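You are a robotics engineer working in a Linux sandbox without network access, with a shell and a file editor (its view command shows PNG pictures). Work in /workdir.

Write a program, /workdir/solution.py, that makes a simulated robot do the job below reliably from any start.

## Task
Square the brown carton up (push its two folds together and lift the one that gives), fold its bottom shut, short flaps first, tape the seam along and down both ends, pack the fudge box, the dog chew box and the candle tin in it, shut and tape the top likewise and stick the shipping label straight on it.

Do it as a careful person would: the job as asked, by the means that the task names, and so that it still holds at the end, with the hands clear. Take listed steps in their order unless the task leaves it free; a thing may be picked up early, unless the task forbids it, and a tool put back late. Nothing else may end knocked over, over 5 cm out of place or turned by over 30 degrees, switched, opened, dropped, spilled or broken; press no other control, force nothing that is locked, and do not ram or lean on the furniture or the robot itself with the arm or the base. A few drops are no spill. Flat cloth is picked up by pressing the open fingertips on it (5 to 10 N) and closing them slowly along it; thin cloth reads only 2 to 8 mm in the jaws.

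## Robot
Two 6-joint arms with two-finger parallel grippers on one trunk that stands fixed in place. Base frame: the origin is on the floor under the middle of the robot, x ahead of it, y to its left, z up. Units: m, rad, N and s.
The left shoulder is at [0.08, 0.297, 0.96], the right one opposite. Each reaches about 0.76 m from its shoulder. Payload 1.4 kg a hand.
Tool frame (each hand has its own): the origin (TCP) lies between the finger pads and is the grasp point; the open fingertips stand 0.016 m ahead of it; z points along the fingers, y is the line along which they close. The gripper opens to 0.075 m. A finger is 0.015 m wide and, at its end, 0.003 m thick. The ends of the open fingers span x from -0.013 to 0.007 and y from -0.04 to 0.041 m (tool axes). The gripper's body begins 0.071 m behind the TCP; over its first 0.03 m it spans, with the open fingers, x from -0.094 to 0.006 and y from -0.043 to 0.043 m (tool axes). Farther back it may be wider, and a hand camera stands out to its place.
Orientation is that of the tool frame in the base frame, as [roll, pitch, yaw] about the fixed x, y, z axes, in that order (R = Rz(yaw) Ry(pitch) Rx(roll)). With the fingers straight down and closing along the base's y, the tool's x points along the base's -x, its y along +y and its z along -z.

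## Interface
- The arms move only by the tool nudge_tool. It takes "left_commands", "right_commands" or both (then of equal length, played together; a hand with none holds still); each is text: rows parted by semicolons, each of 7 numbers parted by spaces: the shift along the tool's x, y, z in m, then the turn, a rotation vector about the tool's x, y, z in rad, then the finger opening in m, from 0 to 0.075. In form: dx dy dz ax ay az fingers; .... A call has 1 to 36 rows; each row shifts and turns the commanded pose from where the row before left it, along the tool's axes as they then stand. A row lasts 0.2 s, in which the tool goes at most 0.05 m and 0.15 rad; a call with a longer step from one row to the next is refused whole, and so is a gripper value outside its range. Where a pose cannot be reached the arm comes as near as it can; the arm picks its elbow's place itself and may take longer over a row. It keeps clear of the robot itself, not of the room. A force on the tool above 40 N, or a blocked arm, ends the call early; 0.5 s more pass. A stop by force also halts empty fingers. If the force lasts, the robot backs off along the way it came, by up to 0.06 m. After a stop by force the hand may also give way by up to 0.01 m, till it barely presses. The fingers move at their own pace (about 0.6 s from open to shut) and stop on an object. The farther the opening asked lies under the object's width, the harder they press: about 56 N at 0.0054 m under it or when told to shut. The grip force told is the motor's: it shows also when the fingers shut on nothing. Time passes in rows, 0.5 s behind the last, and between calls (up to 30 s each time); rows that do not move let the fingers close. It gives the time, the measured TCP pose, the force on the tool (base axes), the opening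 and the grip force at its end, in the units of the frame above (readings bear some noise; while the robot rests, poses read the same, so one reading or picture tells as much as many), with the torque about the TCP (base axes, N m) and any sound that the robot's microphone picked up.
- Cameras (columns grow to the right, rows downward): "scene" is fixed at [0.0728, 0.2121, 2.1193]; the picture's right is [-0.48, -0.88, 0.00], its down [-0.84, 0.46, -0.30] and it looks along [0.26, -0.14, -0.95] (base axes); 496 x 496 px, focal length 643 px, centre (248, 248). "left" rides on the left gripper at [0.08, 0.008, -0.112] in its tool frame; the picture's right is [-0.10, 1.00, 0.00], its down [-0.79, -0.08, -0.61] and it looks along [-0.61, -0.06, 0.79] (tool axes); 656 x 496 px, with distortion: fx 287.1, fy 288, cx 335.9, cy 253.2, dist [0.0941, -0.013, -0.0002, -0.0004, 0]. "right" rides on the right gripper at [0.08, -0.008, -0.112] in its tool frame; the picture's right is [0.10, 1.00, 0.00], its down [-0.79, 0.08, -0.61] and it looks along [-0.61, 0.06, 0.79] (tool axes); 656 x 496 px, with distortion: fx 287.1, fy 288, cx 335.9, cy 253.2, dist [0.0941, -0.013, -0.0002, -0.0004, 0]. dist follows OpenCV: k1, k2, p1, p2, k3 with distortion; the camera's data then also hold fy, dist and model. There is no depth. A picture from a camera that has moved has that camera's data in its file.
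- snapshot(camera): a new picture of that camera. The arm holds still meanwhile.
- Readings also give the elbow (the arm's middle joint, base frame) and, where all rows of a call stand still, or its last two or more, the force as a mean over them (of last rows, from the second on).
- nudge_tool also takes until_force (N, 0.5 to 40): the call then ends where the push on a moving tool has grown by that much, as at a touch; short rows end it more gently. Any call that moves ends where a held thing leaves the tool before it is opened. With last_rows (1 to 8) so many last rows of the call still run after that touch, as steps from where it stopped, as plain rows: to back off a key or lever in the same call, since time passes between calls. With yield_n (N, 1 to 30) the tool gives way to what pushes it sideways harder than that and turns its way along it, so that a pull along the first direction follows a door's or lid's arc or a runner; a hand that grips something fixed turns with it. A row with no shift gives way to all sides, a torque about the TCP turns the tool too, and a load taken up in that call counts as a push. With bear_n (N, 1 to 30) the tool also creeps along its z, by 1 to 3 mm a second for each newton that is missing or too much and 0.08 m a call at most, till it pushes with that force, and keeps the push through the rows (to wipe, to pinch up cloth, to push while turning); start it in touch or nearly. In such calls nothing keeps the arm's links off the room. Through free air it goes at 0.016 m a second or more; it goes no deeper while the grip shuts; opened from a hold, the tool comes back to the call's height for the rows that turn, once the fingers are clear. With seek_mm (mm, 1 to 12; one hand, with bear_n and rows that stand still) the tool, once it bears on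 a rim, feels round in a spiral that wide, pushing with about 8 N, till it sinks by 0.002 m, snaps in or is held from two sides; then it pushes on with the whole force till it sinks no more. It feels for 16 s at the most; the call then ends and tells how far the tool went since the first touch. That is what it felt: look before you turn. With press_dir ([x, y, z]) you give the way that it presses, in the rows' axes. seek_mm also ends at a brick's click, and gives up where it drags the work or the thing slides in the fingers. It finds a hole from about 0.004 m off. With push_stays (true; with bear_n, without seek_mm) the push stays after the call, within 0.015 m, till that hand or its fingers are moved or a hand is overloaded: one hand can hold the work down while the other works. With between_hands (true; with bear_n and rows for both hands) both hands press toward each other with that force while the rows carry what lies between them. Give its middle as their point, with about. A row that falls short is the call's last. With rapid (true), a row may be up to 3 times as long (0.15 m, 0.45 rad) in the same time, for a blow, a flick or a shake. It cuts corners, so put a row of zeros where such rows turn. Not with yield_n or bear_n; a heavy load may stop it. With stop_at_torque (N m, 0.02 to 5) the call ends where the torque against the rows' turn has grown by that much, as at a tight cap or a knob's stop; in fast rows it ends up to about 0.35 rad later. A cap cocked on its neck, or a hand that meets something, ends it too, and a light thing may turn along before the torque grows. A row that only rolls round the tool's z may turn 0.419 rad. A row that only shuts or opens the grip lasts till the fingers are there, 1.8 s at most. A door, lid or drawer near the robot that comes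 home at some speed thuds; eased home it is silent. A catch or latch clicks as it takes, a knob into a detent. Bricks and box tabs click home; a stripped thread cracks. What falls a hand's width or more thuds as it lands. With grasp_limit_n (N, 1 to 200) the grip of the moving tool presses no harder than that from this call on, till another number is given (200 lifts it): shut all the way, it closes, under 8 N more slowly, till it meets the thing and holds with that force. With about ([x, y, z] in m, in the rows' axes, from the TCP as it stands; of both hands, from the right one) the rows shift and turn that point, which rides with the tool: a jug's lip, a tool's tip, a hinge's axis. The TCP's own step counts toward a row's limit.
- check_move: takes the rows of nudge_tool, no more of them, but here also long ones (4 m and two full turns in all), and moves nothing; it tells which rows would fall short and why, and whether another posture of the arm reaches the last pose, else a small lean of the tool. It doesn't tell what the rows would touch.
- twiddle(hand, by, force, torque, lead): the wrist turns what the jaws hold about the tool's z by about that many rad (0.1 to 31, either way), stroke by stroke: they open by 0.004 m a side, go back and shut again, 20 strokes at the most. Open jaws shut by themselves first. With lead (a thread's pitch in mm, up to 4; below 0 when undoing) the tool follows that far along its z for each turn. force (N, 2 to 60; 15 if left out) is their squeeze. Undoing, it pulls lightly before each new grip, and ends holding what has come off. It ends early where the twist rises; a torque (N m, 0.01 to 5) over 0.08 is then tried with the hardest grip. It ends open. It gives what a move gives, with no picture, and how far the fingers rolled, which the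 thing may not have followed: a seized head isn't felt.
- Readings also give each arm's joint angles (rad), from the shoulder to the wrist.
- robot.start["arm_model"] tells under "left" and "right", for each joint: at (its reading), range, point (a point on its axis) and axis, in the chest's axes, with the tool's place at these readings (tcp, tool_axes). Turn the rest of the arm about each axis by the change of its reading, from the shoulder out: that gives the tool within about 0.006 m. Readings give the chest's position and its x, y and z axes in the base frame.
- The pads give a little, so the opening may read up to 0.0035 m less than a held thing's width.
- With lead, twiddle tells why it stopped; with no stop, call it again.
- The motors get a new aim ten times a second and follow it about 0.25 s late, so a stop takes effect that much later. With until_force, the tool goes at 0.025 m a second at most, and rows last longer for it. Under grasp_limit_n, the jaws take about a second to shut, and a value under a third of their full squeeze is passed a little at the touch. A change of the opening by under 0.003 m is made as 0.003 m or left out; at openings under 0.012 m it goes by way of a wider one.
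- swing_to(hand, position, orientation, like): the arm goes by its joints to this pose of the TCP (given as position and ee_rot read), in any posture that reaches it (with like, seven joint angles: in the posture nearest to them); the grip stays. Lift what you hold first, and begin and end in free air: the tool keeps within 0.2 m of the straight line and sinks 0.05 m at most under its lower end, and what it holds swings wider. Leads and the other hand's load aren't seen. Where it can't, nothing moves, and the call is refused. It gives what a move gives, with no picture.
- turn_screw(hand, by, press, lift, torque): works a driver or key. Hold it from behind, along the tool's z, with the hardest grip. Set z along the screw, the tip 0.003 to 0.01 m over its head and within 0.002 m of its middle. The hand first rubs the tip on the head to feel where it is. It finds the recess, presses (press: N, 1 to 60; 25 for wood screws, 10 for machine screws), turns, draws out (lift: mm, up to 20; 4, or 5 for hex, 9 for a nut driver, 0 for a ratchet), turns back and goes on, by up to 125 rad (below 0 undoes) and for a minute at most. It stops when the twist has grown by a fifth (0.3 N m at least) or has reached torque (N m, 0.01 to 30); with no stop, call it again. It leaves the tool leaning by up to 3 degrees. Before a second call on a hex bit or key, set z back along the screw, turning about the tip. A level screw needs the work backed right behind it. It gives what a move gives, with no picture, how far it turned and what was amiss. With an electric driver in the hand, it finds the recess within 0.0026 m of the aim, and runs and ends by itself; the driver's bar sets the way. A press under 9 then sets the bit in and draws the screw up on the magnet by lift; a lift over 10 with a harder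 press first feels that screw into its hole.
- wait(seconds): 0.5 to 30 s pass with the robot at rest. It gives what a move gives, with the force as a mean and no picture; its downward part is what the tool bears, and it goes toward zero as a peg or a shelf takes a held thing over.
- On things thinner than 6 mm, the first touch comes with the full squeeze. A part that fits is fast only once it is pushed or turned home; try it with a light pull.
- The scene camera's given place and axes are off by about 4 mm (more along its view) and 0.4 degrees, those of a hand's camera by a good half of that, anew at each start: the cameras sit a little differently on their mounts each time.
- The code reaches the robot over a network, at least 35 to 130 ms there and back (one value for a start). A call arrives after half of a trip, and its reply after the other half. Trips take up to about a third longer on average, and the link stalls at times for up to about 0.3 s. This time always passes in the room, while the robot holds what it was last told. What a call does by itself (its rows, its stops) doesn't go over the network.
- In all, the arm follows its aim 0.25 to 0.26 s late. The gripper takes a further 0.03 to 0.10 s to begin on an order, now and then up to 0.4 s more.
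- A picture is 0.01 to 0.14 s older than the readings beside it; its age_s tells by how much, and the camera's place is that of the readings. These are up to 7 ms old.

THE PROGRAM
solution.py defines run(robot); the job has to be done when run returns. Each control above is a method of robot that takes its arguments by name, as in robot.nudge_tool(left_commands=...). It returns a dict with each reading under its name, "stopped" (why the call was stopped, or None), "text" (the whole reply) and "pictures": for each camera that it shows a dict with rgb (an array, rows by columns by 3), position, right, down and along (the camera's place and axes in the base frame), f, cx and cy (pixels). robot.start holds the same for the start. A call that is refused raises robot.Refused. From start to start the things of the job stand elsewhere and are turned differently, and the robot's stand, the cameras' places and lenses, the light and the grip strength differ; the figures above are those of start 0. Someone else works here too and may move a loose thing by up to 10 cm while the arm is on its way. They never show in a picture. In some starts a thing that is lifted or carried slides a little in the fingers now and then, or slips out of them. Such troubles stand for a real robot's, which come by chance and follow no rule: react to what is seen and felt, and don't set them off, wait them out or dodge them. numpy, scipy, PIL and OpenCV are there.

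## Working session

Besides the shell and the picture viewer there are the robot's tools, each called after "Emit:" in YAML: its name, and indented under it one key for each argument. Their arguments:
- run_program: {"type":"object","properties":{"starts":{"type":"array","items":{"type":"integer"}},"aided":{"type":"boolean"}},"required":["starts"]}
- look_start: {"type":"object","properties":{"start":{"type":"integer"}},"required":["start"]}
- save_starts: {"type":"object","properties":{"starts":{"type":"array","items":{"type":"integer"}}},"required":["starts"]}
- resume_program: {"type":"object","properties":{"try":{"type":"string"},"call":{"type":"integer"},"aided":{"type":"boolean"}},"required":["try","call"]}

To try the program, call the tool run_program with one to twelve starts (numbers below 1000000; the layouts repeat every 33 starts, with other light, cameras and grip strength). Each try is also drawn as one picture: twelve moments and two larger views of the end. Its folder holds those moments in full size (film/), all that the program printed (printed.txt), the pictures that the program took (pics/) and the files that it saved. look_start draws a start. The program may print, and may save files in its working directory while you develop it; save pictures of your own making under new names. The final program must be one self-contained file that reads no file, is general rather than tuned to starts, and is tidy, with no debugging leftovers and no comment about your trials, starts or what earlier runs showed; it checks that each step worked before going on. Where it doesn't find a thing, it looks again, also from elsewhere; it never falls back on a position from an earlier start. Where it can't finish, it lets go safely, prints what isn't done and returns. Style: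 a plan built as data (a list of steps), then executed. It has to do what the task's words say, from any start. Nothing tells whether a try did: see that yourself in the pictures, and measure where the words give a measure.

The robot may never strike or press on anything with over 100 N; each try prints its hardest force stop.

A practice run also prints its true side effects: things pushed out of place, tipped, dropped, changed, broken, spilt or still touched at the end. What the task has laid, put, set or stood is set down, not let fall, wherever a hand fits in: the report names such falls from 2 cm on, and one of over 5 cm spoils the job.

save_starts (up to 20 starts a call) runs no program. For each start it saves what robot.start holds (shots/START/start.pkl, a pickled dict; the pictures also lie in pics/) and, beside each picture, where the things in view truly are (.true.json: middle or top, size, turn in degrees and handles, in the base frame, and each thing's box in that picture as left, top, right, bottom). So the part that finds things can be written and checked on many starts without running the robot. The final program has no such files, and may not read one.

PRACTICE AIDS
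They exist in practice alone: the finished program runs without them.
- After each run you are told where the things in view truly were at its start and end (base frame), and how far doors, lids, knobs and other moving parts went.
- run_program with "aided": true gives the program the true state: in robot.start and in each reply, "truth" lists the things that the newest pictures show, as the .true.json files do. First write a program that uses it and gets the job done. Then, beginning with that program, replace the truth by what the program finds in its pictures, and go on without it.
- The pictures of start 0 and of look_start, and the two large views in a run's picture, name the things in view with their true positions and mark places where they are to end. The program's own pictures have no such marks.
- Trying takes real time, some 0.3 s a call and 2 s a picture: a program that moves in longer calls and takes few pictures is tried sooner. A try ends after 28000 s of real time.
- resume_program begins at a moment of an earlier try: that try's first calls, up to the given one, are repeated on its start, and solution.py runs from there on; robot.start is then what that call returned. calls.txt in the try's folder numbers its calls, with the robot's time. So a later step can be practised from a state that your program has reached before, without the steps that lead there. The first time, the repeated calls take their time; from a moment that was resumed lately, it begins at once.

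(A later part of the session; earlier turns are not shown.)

```bash
cd /workdir && cat src/b_rig.py src/d_bench.py src/h_plan.py
```

```text
from a_kin import *

OPEN = 0.075


class Rig:
    """Moves the hands along paths of true poses, in spite of the errors in the robot's readings."""

    def __init__(self, robot):
        self.robot, self.reply = robot, robot.start
        self.model = {h: Arm(robot.start, h) for h in HANDS}
        self.arm = dict(self.model)
        self.opening = {h: OPEN for h in HANDS}
        self.goal, self.sent = {}, {}
        self.restart(*HANDS)

    def restart(self, *hands):
        """Lets the next moves begin where the hands are, not where they were told to be."""
        for h in hands:
            self.sent[h], self.goal[h] = self.reading(h), self.joints(h)

    def anchor(self, *hands):
        """Names the hands' poses outright, since rows only add to whatever pose the robot was holding."""
        for h in hands:
            turn = Rotation.from_matrix(self.sent[h][:3, :3]).as_euler("xyz")
            self.reply = self.robot.swing_to(hand=h, position=self.sent[h][:3, 3].tolist(), orientation=turn.tolist(),
                                             like=list(self.reply[h + "_joint angles"]))

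    def reading(self, hand):
        turn = Rotation.from_euler("xyz", self.reply[hand + "_ee_rot"])
        return pose(self.reply[hand + "_position"], turn.as_matrix())

    def joints(self, hand):
        return self.model[hand].ik(self.reading(hand), np.array(self.reply[hand + "_joint angles"])[JOINTS], slack=0.35)[0]

    def nearest(self, hand, T, q):
        """Joint readings for the nearest pose that is in reach, both as it truly is and as it is read."""
        model = self.model[hand]
        return self.arm[hand].nearest(model.fk(model.nearest(T, q)), q)

    def ease(self, hand, *poses):
        return min(self.model[hand].ease(*poses), self.arm[hand].ease(*poses))

    def at(self, hand):
        """Where the hand is."""
        return self.arm[hand].fk(self.joints(hand))

    def aimed(self, hand):
        """Where the hand was last told to be."""
        return self.arm[hand].fk(self.goal[hand])

    def fingertips(self, hand):
        return carried(self.at(hand), 0.016 * UP)

    def lag(self, hand):
        """How far the fingertips are held back from where they were told to be."""
        return np.linalg.norm(self.fingertips(hand) - carried(self.aimed(hand), 0.016 * UP))

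    def width(self, hand):
        return self.reply[hand + "_width"]

    def braced(self, hand, T, *loads):
        """The pose to aim for so that the soft arm rests at T under these (point, force) loads."""
        arm = self.arm[hand]
        q = self.nearest(hand, T, arm.solve(T)[0])
        T, J = arm.jacobian(q)
        wrench = sum(np.r_[force, np.cross(point - T[:3, 3], force)] for point, force in loads)
        return arm.fk(q - J.T @ wrench / STIFFNESS)

    def pushing(self, hand, T, force):
        """The pose to aim for so that the fingertips push at T with this force."""
        return self.braced(hand, T, (carried(T, 0.016 * UP), -force))

    def trace(self, paths, step, turn):
        """Joint angles, row by row, that take the hands through their paths in step."""
        rows = {h: [self.goal[h]] for h in paths}
        last = {h: self.aimed(h) for h in paths}
        for poses in zip(*paths.values()):
            gaps = [gap(last[h], T) for h, T in zip(paths, poses)]
            count = int(max(max(d / step, a / turn) for d, a in gaps)) + 1
            for h, T, (_, angle) in zip(paths, poses, gaps):
                arm, first = self.arm[h], rows[h][-1]
                final = arm.solve(T)[0] if angle > 40 else None
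                for share in np.arange(1, count + 1) / count:
                    P, seed = between(last[h], T, share), rows[h][-1]
                    if final is not None:
                        seed = first + share * (final - first)
                        P[:3, :3] = (T if share == 1 else arm.fk(seed))[:3, :3]
                    rows[h].append(self.nearest(h, P, seed))
                last[h] = T
        k = 1
        while k < len(rows[h]):
            if any(self.too_far(h, *rows[h][k - 1:k + 1]) for h in paths):
                for h in paths:
                    rows[h].insert(k, (rows[h][k - 1] + rows[h][k]) / 2)
            else:
                k += 1
        return {h: rows[h][1:] for h in paths}

    def too_far(self, hand, first, second):
        """Whether the step between two sets of joint angles is too long for one row."""
        distance, angle = gap(self.model[hand].fk(first), self.model[hand].fk(second))
        return distance > 0.048 or angle > 8.3 or np.abs(second - first).max() > 0.3

    def move(self, step=0.04, turn=7.8, jaws=None, rest=0, grasp_limit=None, **paths):
        """Takes each named hand through a pose or a list of poses; jaws sets their openings."""
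        self.opening.update(jaws or {})
        rows = self.trace({h: p if isinstance(p, list) else [p] for h, p in paths.items()}, step, turn)
        rows = {h: np.array(r + r[-1:] * rest) for h, r in rows.items()}
        total = len(next(iter(rows.values())))
        for part in np.array_split(np.arange(total), (total + 35) // 36):
            call = {"grasp_limit_n": grasp_limit} if grasp_limit else {}
            for h in rows:
                poses = [self.sent[h]] + [self.model[h].fk(q) for q in rows[h][part]]
                steps = [(*untwist(inverse(A) @ B), self.opening[h]) for A, B in zip(poses, poses[1:])]
                call[h + "_commands"] = ";".join(" ".join("%.6f" % v for v in row) for row in steps)
            self.reply = self.robot.nudge_tool(**call)
            for h in rows:
                self.sent[h], self.goal[h] = self.model[h].fk(rows[h][part[-1]]), rows[h][part[-1]]
            why = self.reply["stopped"] or next((v for k, v in self.reply.items() if "out of reach" in k), None)
            if why:
                self.restart(*rows)
                raise Trouble("a move was cut short: %s" % why)

    def grip(self, grasp_limit=None, **jaws):
        self.move(jaws=jaws, grasp_limit=grasp_limit, **{h: self.aimed(h) for h in jaws})

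    def settle(self, hand, T):
        """Corrects the hand's sag at T; gives a function that corrects poses near it alike."""
        now, aimed = self.at(hand), self.aimed(hand)
        shift, turn = aimed[:3, 3] - now[:3, 3], aimed[:3, :3] @ now[:3, :3].T

        def corrected(P):
            return pose(P[:3, 3] + shift, turn @ P[:3, :3])
        self.move(rest=1, **{hand: corrected(T)})
        return corrected

    def wait(self, seconds):
        self.reply = self.robot.wait(seconds=seconds)
from c_see import *

# ---------------------------------------------------------------- what the robot knows of the bench

Shot = namedtuple("Shot", "camera view joints widths")
PARKED = {h: pose([0.28, SIDE[h] * 0.44, 1.08], axes(dipped(X, 65), x=-X)) for h in HANDS}
VANTAGES = [(-0.08, 0.35, 0.3), (-0.16, 0.26, 0.34), (0.0, 0.3, 0.26)]
SURVEY = [(-0.14, 0.3, 1.1, -0.05, -90), (0.05, 0.1, 1.05, 0.1, -90), (-0.14, 0.05, 1.05, 0.1, -45),
          (-0.05, 0.15, 1.05, -0.05, -45), (-0.14, 0.2, 1.15, -0.05, 0), (-0.14, 0.15, 1.1, 0, 135)]
WELL_SEEN = 0.45
Held = namedtuple("Held", "hand name grasp origin")


class Bench:
    """Keeps track of the carton and the other things, and takes the hands safely past them."""

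    def __init__(self, robot):
        self.rig = Rig(robot)
        self.calibration, self.grey = Calibration(self.rig.model), {}
        self.board, self.things, self.places, self.last_seen = None, dict(THINGS), {}, {}
        self.shape, self.carton = FLAT, None
        self.held, self.homes, self.way_back = None, {}, []

    def carton_body(self):
        return [] if self.carton is None else self.shape(self.carton)["brown"]

    def body(self, name, x):
        return body(self.things[name], x)

    def bodies(self, *left_out):
        return [p for name, x in self.places.items() if name not in left_out for p in self.body(name, x)]

    def load(self, hand, T):
        """The pieces of what this hand holds, with the hand at T."""
        if not self.held or self.held.hand != hand:
            return []
        return [carried(T @ inverse(self.held.grasp), piece) for piece in self.things[self.held.name].body]

    def travel(self, jaws=None, **targets):
        """Takes the hands up, over whatever is in their way, and down to these poses."""
        paths = {}
        for hand, T in targets.items():
            now = self.rig.aimed(hand)
            ends = [np.vstack(hand_pieces(P, OPEN) + self.load(hand, P)) for P in (now, T)]
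            way = np.vstack(ends) * [1, 1, 0]
            below = [p[:, 2].max() for p in self.carton_body() + self.bodies() if apart(way, p * [1, 1, 0]) < 0.03]
            floor = max(below, default=BOARD) + 0.03
            raised = [shifted(P, UP * max(0, floor - end[:, 2].min())) for P, end in zip((now, T), ends)]
            paths[hand] = raised + [T]
        self.rig.move(jaws=jaws, rest=1, **paths)

    def park(self, *hands):
        if hands:
            self.travel({h: OPEN for h in hands}, **{h: PARKED[h] for h in hands})

    def check_grip(self, hand, least, most, what):
        if not least < self.rig.width(hand) < most:
            raise Trouble("%s is not between the %s fingers" % (what, hand))

    def shoot(self, camera):
        view = View(self.rig.robot.snapshot(camera=camera)["pictures"][camera], self.grey.get(camera))
        self.grey[camera] = view.grey
        return Shot(camera, view, {h: self.rig.joints(h) for h in HANDS}, {h: self.rig.width(h) for h in HANDS})

    def develop(self, shot):
        """The shot's view from the camera's true place, with the robot's own parts left out."""
        view, pieces = copy.copy(shot.view), []
        view.place = self.calibration.place(shot.camera, view.place, shot.joints.get(shot.camera))
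        for hand, q in shot.joints.items():
            arm = self.calibration.arm[hand]
            parts = hand_pieces(arm.fk(q), shot.widths[hand])
            pieces += parts[:3] if hand == shot.camera else parts + link_pieces(arm, q)
        view = view.without(pieces)
        if shot.camera in HANDS:
            view.free[335:] = 0
        return view

    def look(self, *cameras):
        return [self.develop(self.shoot(camera)) for camera in cameras]

    def watch(self, hands, target, vantage, turn=0.0):
        """Points the hands' cameras at the target, each from its own side."""
        poses = {}
        for hand in hands:
            eye = target + rot(UP, turn) @ np.multiply(vantage, [1, SIDE[hand], 1])
            choices = [aim(np.clip(eye, [0.24, -0.55, 0], [0.52, 0.55, 2]) + UP * rise, target) for rise in (0, 0.05, 0.1)]
            poses[hand] = next((T for T in choices if room(hand_pieces(T, OPEN), self.carton_body()) > 0.02), choices[-1])
        self.travel({h: OPEN for h in hands}, **poses)

    def survey(self):
        """Calibrates the arms and cameras on the flat carton, and finds all things."""
        self.park(*HANDS)
        self.rig.anchor(*HANDS)
        shots = [self.shoot("scene")]
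        board, carton = self.first_sight(shots[0])
        for hand in HANDS:
            side = SIDE[hand]
            for ahead, aside, height, offset, roll in SURVEY:
                eye = np.array([0.205 + carton[0] / 2 + ahead, carton[1] / 2 + side * aside, height])
                target = np.array([carton[0], carton[1] + side * offset, BOARD])
                self.rig.move(rest=1, **{hand: aim(eye, target, rot(target - eye, side * roll) @ -X)})
                shots.append(self.shoot(hand))
            self.park(hand)
        shots.append(self.shoot("scene"))
        self.calibration = Calibration(self.rig.model)
        sightings = [Sighting(s.camera, s.view.place, s.joints.get(s.camera),
                              resect(self.develop(s), carton, board, 0.05 if s.camera in HANDS else 0)) for s in shots]
        self.carton, self.board, misfit = self.calibration.solve(sightings, carton, board)
        good = [s.camera for s, m in zip(sightings, misfit) if m < 15 and s.fit.support > 0.35]
        if min(map(good.count, HANDS)) < 5 or misfit[[0, -1]].max() > 20:
            raise Trouble("the views of the flat carton disagree")
        self.rig.arm = dict(self.calibration.arm)
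        views = [self.develop(shot) for shot in shots]
        self.places = {}
        for name in THINGS:
            self.spot(name, views)
        for name in THINGS:
            self.place(name)

    def first_sight(self, shot):
        """Finds the board and the flat carton on it, in the scene's picture or else with a hand's camera."""
        for hand in (None, *HANDS):
            if hand:
                self.watch([hand], np.array([0.47, -0.07, BOARD]), (-0.17, 0.2, 0.45))
                shot = self.shoot(hand)
                self.park(hand)
            views = [self.develop(shot)]
            board = scan(views, PACKING_BOARD, 0, 0.016, (0.48, -0.05), 0.25, np.arange(-9, 10, 1.5))
            board = refine(views, PACKING_BOARD, board, [0.02, 0.02, 3])
            carton = refine(views, FLAT, scan(views, FLAT, 0.01, 0.016, board.x, 0.2, range(-60, 120, 3)), [0.02, 0.02, 4])
            if min(board.support, carton.support) > WELL_SEEN:
                return board.x, carton.x
        raise Trouble("the flat carton is not to be seen")

    def guesses(self, name, views):
        """Places at which a thing may be: where it was, and what fits best near there and anywhere."""
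        thing, was = THINGS[name], self.last_seen.get(name)
        for centre, reach in [(was, 0.16)] * (was is not None) + [(self.board, 0.55)]:
            yield scan(views, rigid(**{thing.colour: thing.pieces}), thing.level, 0.009, centre, reach, thing.headings)
        if was is not None:
            yield was

    def spot(self, name, views, guesses=None):
        """Searches these views for a thing on the board, and tells whether it is there."""
        for x in guesses or self.guesses(name, views):
            near = [v.without(self.carton_body() + self.bodies(name), frame(x)[:3, 3]) for v in views]
            fits = []
            for thing in postures(name):
                shape, turn = rigid(**{thing.colour: thing.pieces}), 4 * (len(thing.headings) > 1)
                fits.append((refine(near, shape, climb(near, shape, x, [0.004, 0.004, turn]), [0.01, 0.01, 2 * turn + 1e-3]), thing))
            fit, thing = max(fits, key=lambda f: f[0].support)
            if fit.support > WELL_SEEN and doubt(fit) < 0.0035:
                self.things[name], self.places[name], self.last_seen[name] = thing, fit.x, fit.x
                return True
        return False

    def find(self, name, hand=None):
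        """Looks for a thing: with the given hand from where it is, then from other places."""
        if hand and self.spot(name, self.look(hand)):
            return
        spread = [self.board + [ahead, aside, 0] for ahead in (-0.1, 0.08) for aside in (0.3, 0, -0.3)]
        for x in [self.last_seen.get(name, self.board)] + spread:
            looking = "left" if x[1] > self.board[1] else "right"
            self.park(*[h for h in HANDS if h != looking and self.rig.opening[h] == OPEN])
            self.watch([looking], frame(x)[:3, 3], (min(-0.1, 0.36 - x[0]), 0.03, 0.35))
            if self.spot(name, self.look(looking)) or self.spot(name, self.look("scene")):
                if looking != hand:
                    self.park(looking)
                return
        raise Trouble("the %s is not to be seen" % name)

    def place(self, name):
        """Where a thing lies on the board."""
        if name not in self.places:
            self.find(name)
        return self.places[name]

    def fit_carton(self, views, steps):
        views = [v.without(self.bodies()) for v in views]
        steps = np.array(steps, float)[:len(self.carton)]
        spread = np.array([0.02, 0.02, 5, 6, 10, 10, 10, 10])[:len(steps)]
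        x = climb(views, self.shape, self.carton, steps * (np.arange(len(steps)) < 3))
        fit = refine(views, self.shape, climb(views, self.shape, x, steps / 2), spread)
        if fit.support > 0.33 and doubt(fit) < 0.003:
            self.carton = fit.x
            return True
        return False

    def find_carton(self, hands=HANDS, here=False, steps=(0.02, 0.02, 8, 10, 0, 0, 0, 0)):
        """Measures the carton anew, starting from what is expected; gives the views."""
        height = np.vstack(self.carton_body())[:, 2].max() - BOARD
        for vantage in [None] * here + VANTAGES:
            if vantage:
                self.watch(hands, frame(self.carton, 0.01)[:3, 3], vantage + UP * 0.35 * height, self.carton[2] / 2)
            views = self.look(*HANDS, "scene")
            if self.fit_carton(views, steps):
                return views
        raise Trouble("the carton is not as expected")

    def find_carton_anew(self):
        """Measures the carton and its flaps after a mishap."""
        self.find_carton(steps=(0.03, 0.03, 12, 10, 12, 12, 12, 12))
from g_tape import *

# ---------------------------------------------------------------- the plan

Step = namedtuple("Step", "words action arguments", defaults=[()])
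TRIES = 4
PLAN = [Step("calibrate and find the things", Bench.survey),
        Step("make room", make_room),
        Step("square the carton up", square_up),
        Step("set the walls square", true_up),
        Step("stand the carton bottom up", stand_up),
        Step("fold the short bottom flaps", fold_short_flaps),
        Step("fold the long bottom flaps", fold_long_flaps),
        Step("press them flat", press_long_flaps),
        Step("turn the carton for taping", slide, ["taping"]),
        Step("tape the bottom", tape_seam),
        Step("turn the carton back", slide, ["turning"]),
        Step("turn the carton over", turn_over),
        Step("pack the fudge box", pack, [FUDGE]),
        Step("pack the dog chew box", pack, [CHEWS]),
        Step("pack the candle tin", pack, [TIN]),
        Step("fold the short top flaps", fold_short_flaps),
        Step("fold the long top flaps", fold_long_flaps),
        Step("press them flat", press_long_flaps),
        Step("turn the carton for taping", slide, ["taping"]),
        Step("tape the top", tape_seam),
        Step("put the tape gun back", return_gun),
        Step("stick the label on", stick_label),
        Step("clear the hands", Bench.park, HANDS)]


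def let_go(bench):
    """Sets down whatever the hands hold, and takes them clear of the work."""
    rig, way_back, bench.way_back = bench.rig, bench.way_back, []
    for move in way_back:
        rig.move(step=0.015, turn=5, rest=1, **move)
    holding = [bench.held.hand] if bench.held and still_held(bench) else []
    bench.held = bench.held if holding else None
    ways = {h: shifted(rig.at(h), 0.04 * (UP - rig.at(h)[:3, 2])) for h in HANDS if h not in holding}
    rig.move(jaws={h: min(OPEN, max(0.035, rig.width(h) + 0.012)) for h in ways}, grasp_limit=200, **{h: rig.at(h) for h in ways})
    rig.move(step=0.015, **ways)
    bench.park(*ways)
    if holding:
        put_back(bench)
        bench.park(*holding)
    rig.anchor(*HANDS)


def attempt(bench, action, *arguments):
    """Gives what went wrong in the action, or None."""
    try:
        action(bench, *arguments)
    except (Trouble, bench.rig.robot.Refused) as trouble:
        return str(trouble)
    return None


def perform(bench, step):
    """Does one step; if it goes wrong, lets go, looks at the carton again and tries anew."""
    for _ in range(TRIES):
        problem = attempt(bench, step.action, *step.arguments)
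        if not problem:
            break
        any(attempt(bench, let_go) is None for _ in range(TRIES))
        if step is not PLAN[0] and attempt(bench, Bench.find_carton_anew):
            break
    return problem


def run(robot):
    bench = Bench(robot)
    for index, step in enumerate(PLAN):
        problem = perform(bench, step)
        if problem:
            print("Stopped, since %s. Not done: %s." % (problem, "; ".join(s.words for s in PLAN[index:])))
            return
    print("The carton is packed, taped and labelled.")
```

```bash
cd /workdir && cat dev/wrap.py dev/x_sq.py dev/seg.sh dev/bat.sh; ls runs | tail -16; dev/seg.sh 105_start99 "2" 170 | head -70
```

```text
# ================= dev wrapper
import pickle, glob, traceback, time
_log = open('log.txt', 'w')
def log(*a): print(*a, file=_log, flush=True)
def ints(v, k=1): return ','.join('%d' % round(x) for x in np.asarray(v, float) * k)
TRUTH, CK, LOOKS, PICS, DEV = {}, {}, [], {}, dict(G=np.eye(4), prev={}, B=None, pending=[])
class Proxy:
    def __init__(s, robot): s.r, s.Refused, s.start, s.n = robot, robot.Refused, dict(robot.start), 0
    def __getattr__(s, name):
        f = getattr(s.r, name)
        def call(**kw):
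            s.n += 1; r = f(**kw)
            for t in r.get('truth') or []: TRUTH[t['name']] = t
            if name == 'snapshot':
                p = r['pictures'][kw['camera']]; cv2.imwrite('%03d%s.png' % (s.n, kw['camera'][0]), p['rgb'][..., ::-1])
                PICS[s.n] = {k: v for k, v in p.items() if k != 'rgb'}
            elif r.get('heard') and (VERBOSE or 'rip' not in str(r['heard'])): log('   heard', s.n, str(r['heard'])[:60])
            return r
        return call
def dump(b):
    r = b.rig
    return copy.deepcopy(dict(model={h: vars(a) for h, a in r.model.items()}, arm={h: vars(a) for h, a in r.arm.items()}, carm={h: vars(a) for h, a in b.calibration.arm.items()}, mount=b.calibration.mount,
        rig={k: v for k, v in vars(r).items() if k not in ('robot', 'reply', 'model', 'arm')}, shape='flat' if b.shape is FLAT else 'lying' if b.shape is lying else b.shape.hinge,
        bench={k: v for k, v in vars(b).items() if k not in ('rig', 'calibration', 'shape', 'things')}, n=r.robot.n, truth=TRUTH, G=DEV['G']))
def restore(b, d):
    def arms(D):
        out = {h: Arm.__new__(Arm) for h in D}
        for h in D: vars(out[h]).update(D[h], low=b.rig.model[h].low, high=b.rig.model[h].high)
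        return out
    b.rig.model, b.rig.arm = arms(d['model']), arms(d['arm']); b.calibration = Calibration(b.rig.model); b.calibration.arm = arms(d['carm']); b.calibration.mount = d['mount']
    vars(b.rig).update(d['rig']); vars(b).update(copy.deepcopy(d['bench'])); b.way_back = []; b.things = dict(THINGS); b.homes = b.homes or ({GUN: b.gun_home} if getattr(b, 'gun_home', None) is not None else {}); b.shape = {'flat': FLAT, 'lying': lying}.get(d['shape']) or Standing(d['shape'])
    b.rig.robot.n = d['n']; TRUTH.update(d['truth']); DEV['G'] = d['G']
def mapped(p, h):
    return np.r_[carried(DEV['G'], p)[:2], h + heading_of(DEV['G'][:3, 0])]
def true_carton(shape):
    t = TRUTH.get('brown carton')
    if not t: return None
    c, u = np.array(t['centre']), level(t['yaw']); fw = np.cross(UP, u); now = lambda n: TRUTH.get('brown carton ' + n, {}).get('now', np.nan); W = now('right wall')
    if shape is FLAT: return mapped(c + u * .085, t['yaw'] + 90)
    if shape is lying: return np.r_[mapped(c, t['yaw'] + 90), W]
    inv = shape.hinge == INVERTED; end = ' bottom flap' if inv else ' top flap'
    return np.r_[mapped(c + (u * cos(W) + fw * sin(W)) * .085 * (1 if inv else -1), t['yaw'] + 90), W if inv else 180 - W, [now(n + end) for n in (('left', 'front', 'right', 'back') if inv else ('left', 'back', 'right', 'front'))]]
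def scaled(x): return ints(np.nan_to_num(np.asarray(x) * np.r_[1000, 1000, np.ones(len(x) - 2)], nan=999))
def wrapm(cls, name):
    def deco(f):
        old = getattr(cls, name); setattr(cls, name, lambda self, *a, **k: f(old, self, *a, **k))
    return deco
@wrapm(Bench, 'shoot')
def _(old, b, cam):
    s = old(b, cam); s.view.meta = dict(n=b.rig.robot.n, cam=cam, joints=s.joints, widths=s.widths, pic=PICS[b.rig.robot.n]); return s
_refine = refine
def refine(views, *a, **k):
    DEV['fit'] = f = _refine(views, *a, **k); DEV.setdefault('fits', []).append(f); return f
def record(b, kind, views, arg):
    LOOKS.append(dict(kind=kind, arg=arg, state=dump(b), views=[v.meta for v in views])); pickle.dump(LOOKS, open('looks.pkl', 'wb'))
@wrapm(Bench, 'fit_carton')
def _(old, b, views, *a):
    record(b, 'carton', views, a); ok = old(b, views, *a); f = DEV['fit']; t = true_carton(b.shape)
    log('  #%d carton%s' % (len(LOOKS) - 1, '' if ok else ' FAIL'), scaled(f.x), 's%.2f d%.1f' % (f.support, doubt(f) * 1000), *(['err', scaled(f.x - t)] if t is not None else [])); return ok
@wrapm(Bench, 'spot')
def _(old, b, name, views, *a):
    record(b, 'thing', views, name); DEV['fits'] = []; ok = old(b, name, views, *a); f = max(DEV['fits'][-len(postures(name)):], key=lambda f: f.support); t = TRUTH.get('red tape gun' if name == GUN else name); e = []
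    if t: e = f.x - mapped(t['centre'], t['yaw'] + 90 * (name == LABEL)); e[2] = wrap(e[2], 180) * (name != TIN); e = ['err', scaled(e)]
    log('  #%d %s%s' % (len(LOOKS) - 1, name[:3], ('' if b.things[name] is THINGS[name] else ' TIPPED') if ok else ' FAIL'), scaled(f.x), 's%.2f d%.1f' % (f.support, doubt(f) * 1000), *e); return ok
@wrapm(Calibration, 'solve')
def _(old, c, S, carton, board):
    out = old(c, S, carton, board); DEV['G'] = np.eye(4); t = true_carton(FLAT)
    if t is not None: DEV['G'] = frame(out[0]) @ inverse(frame(t))
    log('  calib', scaled(out[0]), scaled(out[1]), 'mis', ints(out[2]), 'sup', ints([s.fit.support for s in S], 10), 'gauge', t is not None and scaled(out[0] - t)); return out
def state(b, tag):
    def changed(key, text):
        if DEV['prev'].get(key) == text: return ''
        DEV['prev'][key] = text; return ' ' + key + text
    s = '   %d %s' % (b.rig.robot.n, tag)
    for key, n in (('C', 'brown carton'), ('G', 'red tape gun'), ('L', LABEL), ('Fu', FUDGE), ('Do', CHEWS), ('Ti', TIN)):
        c = TRUTH.get(n)
        if c: s += changed(key, '[%s y%.0f t%s]' % (ints(c['centre'], 1000), c.get('yaw'), c.get('tilt')))
    for n, t in sorted(TRUTH.items(), key=lambda a: a[0].split()[::-1]):
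        if 'now' in t and 'back wall' not in n and 'left wall' not in n:
            w = n.split()[2:]; s += changed(''.join(x[0] for x in w[:2]) if len(w) == 3 else 'W', '=%d' % round(t['now']))
    return s
def roller(b):
    t = TRUTH.get('red tape gun'); x = true_carton(b.shape)
    if not t or not b.held: return ''
    C = inverse(frame(x, b.shape.hinge + .002)) @ DEV['G']; c, h = carried(C, t['centre']), carried(C, t['handles'][0]); d = c - h
    th = np.degrees(np.arctan2(-d[1], -d[2])) - 10.1; R = rolling(0, 0, th)[:3, :3]; yaw = np.degrees(np.arctan2(d[0], np.hypot(d[1], d[2])))
    p = c + R @ (ROLLER * [1, 1, 0]) + X * d[0] * 1.45
    G = inverse(frame(b.carton, b.shape.hinge + .002)) @ b.rig.at('right') @ inverse(b.held.grasp)
    return ' true(%s th%.0f) mine(%s th%.0f)' % (ints(p, 1000), th, ints(carried(G, ROLLER), 1000), np.degrees(np.arctan2(-G[1, 0], -G[2, 0])))
@wrapm(Rig, 'move')
def _(old, r, *a, **k):
    try: old(r, *a, **k)
    finally:
        if DEV['step'] in VERBOSE or 'all' in VERBOSE:
            f = [f for f in traceback.extract_stack() if f.name not in ('_', '<lambda>', 'grip', 'settle')][-1]; s = state(DEV['B'], f.name[:6])
            for h in HANDS:
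                if h in k: s += ' |%s e%s w%.0f' % (h[0], ints(r.at(h)[:3, 3] - r.aimed(h)[:3, 3], 1000), r.width(h) * 1000) + ' z%.0f' % (r.fingertips(h)[2] * 1000)
            log(s.split(' G[')[0].split(' |')[0] + roller(DEV['B']) + ' |' + ' |'.join(s.split(' |')[1:]) if f.name == 'roll_strip' else s)
def spy(name, show):
    old = globals()[name]
    def f(*a, **k):
        out = old(*a, **k); log('  ' + name, show(out, *a)); return out
    globals()[name] = f
spy('tape_cover', lambda o, b, v: (record(b, 'tape', v, None), np.round(o, 2))[1])
spy('carry', lambda o, b, n, g, t: n + ' ' + scaled(t))
spy('take_gun', lambda o, b: ints(DEV['fit'].x, 1000) + ' s%.2f' % DEV['fit'].support)
spy('check_label', lambda o, b, *a: scaled(DEV['fit'].x) + ' s%.2f' % DEV['fit'].support)
_Trouble_init = Trouble.__init__
def _ti(s, m): log('  TROUBLE', str(m)[:230]); _Trouble_init(s, m)
Trouble.__init__ = _ti
_perform, _Bench, _run = perform, Bench.__init__, run
def _init(b, robot):
    if RESUME:
        s0 = pickle.load(open('/workdir/shots/0/start.pkl', 'rb')); robot.start['arm_model'] = s0['arm_model']; robot.start['chest position'] = s0['chest position']
    _Bench(b, robot); DEV['B'] = b
    for t in robot.start.get('truth') or []: TRUTH[t['name']] = t
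    if RESUME: restore(b, pickle.load(open(sorted(glob.glob('/workdir/runs/%s*/ck.pkl' % RESUME), key=len)[0], 'rb'))[FIRST - 1])
Bench.__init__ = _init
class Done(Exception): pass
def perform(b, step):
    k = DEV['k'] = DEV.get('k', -1) + 1; DEV['step'] = k
    if k < FIRST: return None
    if k > LAST: raise Done()
    t0 = time.process_time(); log('== %d %s' % (k, step.words)); out = _perform(b, step)
    log(state(b, 'END t%.0f cpu%.0f' % (b.rig.reply['clock'], time.process_time() - t0)))
    CK[k] = dump(b); pickle.dump(CK, open('ck.pkl', 'wb')); return out
def run(robot):
    try: _run(Proxy(robot))
    except Done: pass
    except Exception: log(traceback.format_exc()[-900:])
def square_up(bench):
    rig = bench.rig
    C = frame(under_wall(bench.carton))
    down = {"left": C @ stop_finger(0.13, -0.002, 38), "right": C @ fold_finger(0.43, 0)}
    bench.travel({h: 0 for h in HANDS}, **raised(down, 0.09))
    rig.move(step=0.02, jaws={h: 0 for h in HANDS}, **in_step(raised(down, 0.04), down))
    rig.move(step=0.008, left=C @ stop_finger(0.105, -0.002, 38), right=C @ fold_finger(0.39, 0))
    rig.move(step=0.015, right=[C @ fold_finger(0.39, angle) for angle in (4, 15, 25, 30)])
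    for span in SPANS:
        try: rig.move(step=0.047, right=C @ fold_finger(span, min(35, 56 - 75 * span)))
        except Trouble: log(rig.reply['text'][:700]); break
        r = rig.reply; log('     span', span, 't%.2f' % r['clock'], r['right_contact_force'], r['left_contact_force'], 'dq', ints(np.degrees(rig.goal['right'] - rig.joints('right'))))
        if span < 0.29 and rig.lag("right") < 0.05: break
PLAN[2] = Step('sq', square_up)
#!/bin/bash
# seg.sh RUNDIR steps-regex [width]
awk -v p="^($2)\$" '/^==/{on=($2~p)} on' /workdir/runs/$1/log.txt | grep -v "^ *[0-9]* travel *|" | grep -v "heard.*rip" | cut -c1-${3:-170}
#!/bin/bash
# bat.sh RUNNO : compact logs of all starts of a run
cd /workdir/runs; N=${1:-$(ls | tail -1 | cut -c1-3)}
for d in ${N}_*; do echo "## $d $(cat $d/printed.txt | cut -c1-110)"; awk '/^==/{s=$2} /TROUBLE|FAIL|Error|calib |tape_cover|check_label|take_gun [-0-9]|  carry/{print s":"$0} /END/{e=$0} END{print s":"e}' $d/log.txt | cut -c1-${2:-170}; done; date
101_start73
102_start25
103_start25
104_start30
105_start101
105_start105
105_start106
105_start107
105_start111
105_start113
105_start114
105_start115
105_start116
105_start117
105_start118
105_start99
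== 2 square the carton up
  #8 carton 467,-65,0 s0.63 d0.5 err -1,0,0
   46 square |l e4,1,4 w0 z751 |r e2,0,4 w0 z750
   47 square C[474,18,750 y-89 t0] |l e4,14,4 w0 z750 |r e5,-22,4 w0 z750
   48 square C[473,32,807 y-90 t28] |r e2,-22,4 w0 z945
   49 square C[472,30,803 y-90 t26] |r e1,-39,9 w0 z930
   50 square C[474,31,803 y-89 t27] |r e5,-58,13 w0 z932
   51 square C[473,31,804 y-89 t27] |r e4,-67,15 w0 z934
   52 square C[474,31,804 y-89 t27] |r e6,-76,18 w0 z935
   53 square C[473,31,804 y-89 t27] |r e4,-80,19 w0 z936
   54 square C[473,31,805 y-89 t27] |r e4,-85,20 w0 z936
   55 square C[473,31,805 y-90 t27] |r e3,-89,23 w0 z938
   56 square C[473,32,805 y-90 t28] |r e3,-94,24 w0 z938
   57 square C[472,32,805 y-90 t28] |r e2,-98,26 w0 z939
   58 square C[472,32,806 y-90 t28] |r e2,-102,29 w0 z941
  TROUBLE a move was cut short: stopped in row 1 (right hand): the arm was blocked (hand on something outside); the commanded pose is now the measured one
   59 square C[472,18,764 y-90 t6] W=57 |r e0,0,0 w0 z928
   60 let_go C[474,4,768 y-91 t3] W=77 |l e3,5,11 w34 z762 |r e1,-2,2 w35 z930
   61 let_go C[462,40,836 y-89 t5] W=60 |l e1,16,-3 w35 z818 |r e1,-2,-2 w35 z1004
   62 travel C[419,75,770 y-88 t10] rb=1 |l e-2,8,1 w75 z1066 |r e1,3,-10 w75 z1056
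   65 travel bt=-1 ft=1 W=15 |l e-2,0,-1 w75 z1004 |r e1,-3,-1 w75 z1005
  #9 carton FAIL 404,-7,3 s0.25 d0.9 err -11,3,2
   69 travel rt=1 |l e-1,0,0 w75 z1025 |r e-1,-1,-2 w75 z1024
  #10 carton FAIL 411,-8,2 s0.32 d0.5 err -4,2,1
  #11 carton FAIL 387,-18,8 s0.19 d1.2 err -28,-8,7
  TROUBLE the carton is not as expected
   76 END t106 cpu1
```

```bash
cd /workdir && for d in runs/105_*; do echo "$d $(dev/seg.sh $(basename $d) 2 | grep -E 'square.*\|r e' | grep -v '|l' | awk '{for(i=1;i<=NF;i++) if($i ~ /^e-?[0-9]/) printf "%s ", $i; if ($0 ~ /W=/) {print "POP"; exit}}' | tr ' ' '\n' | tail -4 | tr '\n' ' ') $(dev/seg.sh $(basename $d) 2 | grep -m1 '#.*carton' | cut -c1-40)"; done; dev/seg.sh 105_start106 2 | tail -22; dev/seg.sh 105_start101 2 | tail -22; sed -n 55,62p runs/105_start99/calls.txt | cut -c1-250
```

```text
runs/105_start101 e-2,-92,22 e-2,-96,24 e-1,-64,12 POP    #9 carton 434,-75,1 s0.49 d0.6 err -4,
runs/105_start105 e4,-96,28 e4,-101,29 e1,-32,9 POP    #11 carton 458,-132,-1 s0.75 d0.5 err 
runs/105_start106 e-2,-103,30 e-2,-107,32 e0,0,0 POP    #12 carton 482,-49,1 s0.73 d0.4 err -2
runs/105_start107 e13,-84,25 e14,-88,27 e14,-90,29 POP    #9 carton 417,-166,1 s0.64 d0.4 err 1,
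runs/105_start111 e11,-99,32 e13,-102,36 e1,-10,4 POP    #9 carton 478,-176,1 s0.62 d0.5 err -1
runs/105_start113 e6,-86,22 e5,-90,25 e4,-44,14 POP    #11 carton 416,-142,0 s0.76 d0.4 err -
runs/105_start114 e11,-99,33 e12,-103,35 e9,-61,21 POP    #12 carton 479,-151,0 s0.68 d0.4 err -
runs/105_start115 e-9,-78,11 e-12,-83,13 e-12,-83,16 POP    #8 carton 366,-51,0 s0.63 d0.4 err -1,
runs/105_start116 e14,-91,24 e14,-95,28 e13,-86,28 POP    #8 carton 433,-108,4 s0.78 d0.4 err 0,
runs/105_start117 e-10,-94,21 e-10,-98,23 e-9,-101,26 POP    #11 carton 430,3,1 s0.67 d0.4 err -1,0
runs/105_start118 e3,-106,32 e7,-110,34 e3,-49,11 POP    #12 carton 488,-42,0 s0.71 d0.4 err -1
runs/105_start99 e2,-98,26 e2,-102,29 e0,0,0 POP    #8 carton 467,-65,0 s0.63 d0.5 err -1,
   65 square C[491,36,750 y-89 t0] |l e3,14,5 w0 z751 |r e1,-23,3 w0 z749
   66 square C[489,50,807 y-90 t29] |r e-2,-24,5 w0 z946
   67 square C[489,48,803 y-90 t26] |r e-3,-41,9 w0 z930
   68 square C[490,49,803 y-90 t27] |r e1,-60,12 w0 z932
   69 square C[490,49,804 y-90 t27] |r e0,-69,16 w0 z934
   70 square |r e1,-78,18 w0 z936
   71 square C[490,49,805 y-90 t27] |r e0,-83,19 w0 z936
   72 square C[489,50,805 y-90 t27] |r e-1,-87,21 w0 z937
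   73 square C[489,50,805 y-90 t28] |r e-2,-91,24 w0 z939
   74 square C[489,50,806 y-90 t28] |r e-1,-95,26 w0 z940
   75 square |r e-1,-100,27 w0 z941
   76 square |r e-2,-103,30 w0 z942
   77 square C[489,51,807 y-90 t29] |r e-2,-107,32 w0 z944
  TROUBLE a move was cut short: stopped in row 1 (right hand): the arm was blocked (hand on something outside); the commanded pose is now the measured one
   78 square C[488,35,750 y-91 t0] W=23 |r e0,0,0 w0 z934
   79 let_go W=14 |l e3,5,11 w35 z762 |r e2,-1,3 w35 z936
   80 let_go |l e1,12,0 w35 z821 |r e-1,-1,1 w35 z1013
  #13 carton FAIL 473,-56,-2 s0.27 d0.9 err -5,-4,-1
  #14 carton FAIL 477,-52,-1 s0.29 d0.7 err -1,0,0
  #15 carton FAIL 472,-59,0 s0.22 d1.0 err -6,-7,1
  TROUBLE the carton is not as expected
   95 END t135 cpu1
   56 square C[433,28,806 y-91 t28] |r e0,-25,1 w0 z942
   57 square C[433,27,803 y-91 t26] Ti[352,-341,768 y3 t0] |r e0,-40,11 w0 z932
   58 square |r e2,-60,13 w0 z933
   59 square C[433,27,804 y-91 t27] |r e2,-69,15 w0 z934
   60 square C[432,27,804 y-91 t27] Ti[352,-340,768 y3 t0] |r e0,-77,19 w0 z936
   61 square |r e0,-82,19 w0 z936
   62 square |r e-1,-87,20 w0 z936
   63 square |r e-2,-92,22 w0 z937
   64 square C[432,28,805 y-91 t27] |r e-2,-96,24 w0 z938
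   65 square C[431,14,764 y-91 t6] W=56 |r e-1,-64,12 w0 z925
   66 square C[431,12,751 y-92 t1] W=86 |r e-1,-14,5 w0 z916
   67 square C[432,11,751 y-92 t1] W=89 |r e-1,-11,5 w0 z915
   68 square C[432,10,751 y-92 t1] W=92 |r e-1,-10,4 w0 z914
   69 square C[432,9,751 y-92 t1] W=94 |r e0,-9,5 w0 z912
   70 square C[428,10,751 y-90 t0] |l e-2,5,-8 w0 z752
   71 square C[479,-103,751 y-90 t1] W=95 |l e-4,10,-8 w0 z752 |r e1,-5,3 w0 z910
   72 overbe C[481,-107,751 y-91 t0] W=96 |l e-1,6,-6 w0 z750 |r e2,-6,0 w0 z909
   73 overbe C[480,-121,757 y-91 t3] W=133 |r e0,-17,3 w0 z877
   75 overbe C[481,-116,750 y-91 t0] W=90 |r e1,0,2 w0 z932
   76 overbe |l e-1,-2,0 w0 z838
  #10 carton 484,-123,-1,92 s0.53 d0.4 err 3,-4,0,1
   80 END t145 cpu1
55 86.3 s nudge_tool
56 87.1 s nudge_tool
57 87.8 s nudge_tool
58 88.6 s nudge_tool
59 89.9 s nudge_tool
60 90.7 s nudge_tool
61 92.5 s nudge_tool
62 95.9 s nudge_tool
```

```bash
cd /workdir && grep -h "span\|TROUBLE\|blocked" runs/104_start30/log.txt | cut -c1-200; for d in runs/0[89]* runs/10[0-3]*; do if grep -q "TROUBLE.*blocked" $d/log.txt 2>/dev/null; then echo "## $d"; grep -B2 -A1 "TROUBLE.*blocked" $d/log.txt | cut -c1-120 | head -9; fi; done
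```

```text
     span 0.36 t101.60 [2.9, -9.6, 6.2] [-1.5, 7.6, 7.7] dq 3,1,1,-5,-8,3
     span 0.34 t102.40 [-4.5, -16.2, 3.4] [-2.0, 8.1, 7.6] dq 4,2,0,-7,-11,4
     span 0.33 t103.20 [-2.8, -15.0, 5.1] [-2.1, 8.6, 8.3] dq 4,2,0,-8,-12,4
     span 0.32 t104.00 [-2.3, -17.6, 4.6] [-2.7, 9.0, 7.3] dq 4,2,0,-10,-14,5
     span 0.315 t104.80 [-2.6, -17.3, 6.2] [-3.0, 8.7, 7.9] dq 4,2,0,-11,-15,5
     span 0.31 t105.60 [-4.7, -19.8, 5.1] [-2.0, 9.0, 8.6] dq 5,2,0,-11,-15,5
     span 0.305 t106.50 [-1.2, -19.0, 7.4] [-3.2, 9.0, 7.6] dq 5,2,0,-12,-16,6
     span 0.3 t107.30 [-1.9, -12.3, 4.7] [-1.1, 8.9, 8.4] dq 4,3,0,-12,-15,5
     span 0.295 t108.10 [-2.8, -3.4, 2.4] [-2.6, 8.0, 6.3] dq 1,1,0,-2,-2,1
     span 0.29 t108.90 [-3.2, -4.3, -1.0] [-2.1, 8.5, 7.3] dq 0,1,0,-2,-2,1
     span 0.28 t109.70 [-4.6, -5.3, -1.9] [-1.2, 6.3, 3.3] dq 0,1,0,-1,-1,0
## runs/085_start11
   138 roll C[358,-219,884 y-33 t90] G[489,-188,1079 y-53 t88] bb=33 rb=99 ft=1 |r e3,-2,-15 w22
   139 tape_s C[345,-174,884 y-52 t90] G[482,-188,1074 y-94 t87] bb=26 fb=38 lb=86 rb=102 |l e14,6,14 w56
  TROUBLE a move was cut short: stopped in row 10 (left hand): the arm was blocked; the commanded pose is now the measur
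   140 tape_s C[347,-108,885 y-90 t90] G[461,-206,1079 y-126 t66] bb=24 lb=85 rb=87 ft=0 W=91 |l e0,0,0 w3
## runs/089_start7
   54 square rt=0 |l e4,0,5 w0 z751 |r e0,-1,4 w0 z750
   55 square |l e6,16,5 w0 z751 |r e0,-20,4 w0 z749
  TROUBLE a move was cut short: stopped in row 25 (right hand): the arm was blocked (hand on something outside); the com
   56 square C[542,43,750 y-87 t0] W=30 |r e0,0,0 w0 z941
## runs/093_start9
   69 square C[495,133,805 y-77 t27] |r e82,-87,45 w0 z958
   70 square C[498,139,806 y-77 t28] |r e77,-104,28 w0 z936
  TROUBLE a move was cut short: stopped in row 2 (right hand): the arm was blocked (hand on something outside); the comm
   71 square C[495,123,756 y-80 t2] bb=1 |r e0,0,0 w0 z943
--
   89 square C[498,123,802 y-78 t26] |r e37,-84,15 w0 z931
   90 square C[498,125,805 y-78 t28] |r e39,-97,33 w0 z946
  TROUBLE a move was cut short: stopped in row 2 (right hand): the arm was blocked (hand on something outside); the comm
   91 square C[498,111,750 y-79 t0] W=37 |r e0,0,0 w0 z933
## runs/097_start15
   50 square C[526,-48,807 y-90 t28] |r e8,-85,27 w0 z943
   51 square C[527,-47,807 y-90 t29] |r e11,-102,33 w0 z946
  TROUBLE a move was cut short: stopped in row 1 (right hand): the arm was blocked (hand on something outside); the comm
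   52 square C[529,-63,750 y-90 t0] W=35 |r e0,0,0 w0 z932
## runs/097_start19
   59 square C[536,97,804 y-83 t27] |r e21,-83,22 w0 z939
   60 square C[538,99,806 y-82 t28] |r e30,-98,31 w0 z944
  TROUBLE a move was cut short: stopped in row 2 (right hand): the arm was blocked (hand on something outside); the comm
   61 square C[544,84,750 y-80 t0] |r e0,0,0 w0 z946
--
   80 square C[553,86,807 y-76 t29] |r e38,-75,31 w0 z949
   81 square C[555,88,809 y-75 t30] |r e46,-89,42 w0 z956
  TROUBLE a move was cut short: stopped in row 3 (right hand): the arm was blocked (hand on something outside); the comm
   82 square C[565,71,759 y-73 t3] bb=1 lb=1 lt=1 |r e0,0,0 w0 z968
## runs/101_start30
   58 square C[427,91,803 y-90 t26] |r e-1,-68,14 w0 z932
   59 square C[426,92,804 y-90 t27] |r e-4,-86,19 w0 z935
  TROUBLE a move was cut short: stopped in row 1 (right hand): the arm was blocked (hand on something outside); the comm
   60 square C[424,73,750 y-91 t0] W=9 |r e0,0,0 w0 z937
## runs/101_start64
   69 square C[415,-104,813 y-69 t32] |r e70,-96,56 w0 z965
   70 square C[418,-98,813 y-67 t32] |r e85,-102,67 w0 z965
  TROUBLE a move was cut short: stopped in row 1 (right hand): the arm was blocked; the commanded pose is now the measur
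   71 square C[428,-108,771 y-64 t10] |r e0,0,0 w0 z976
```

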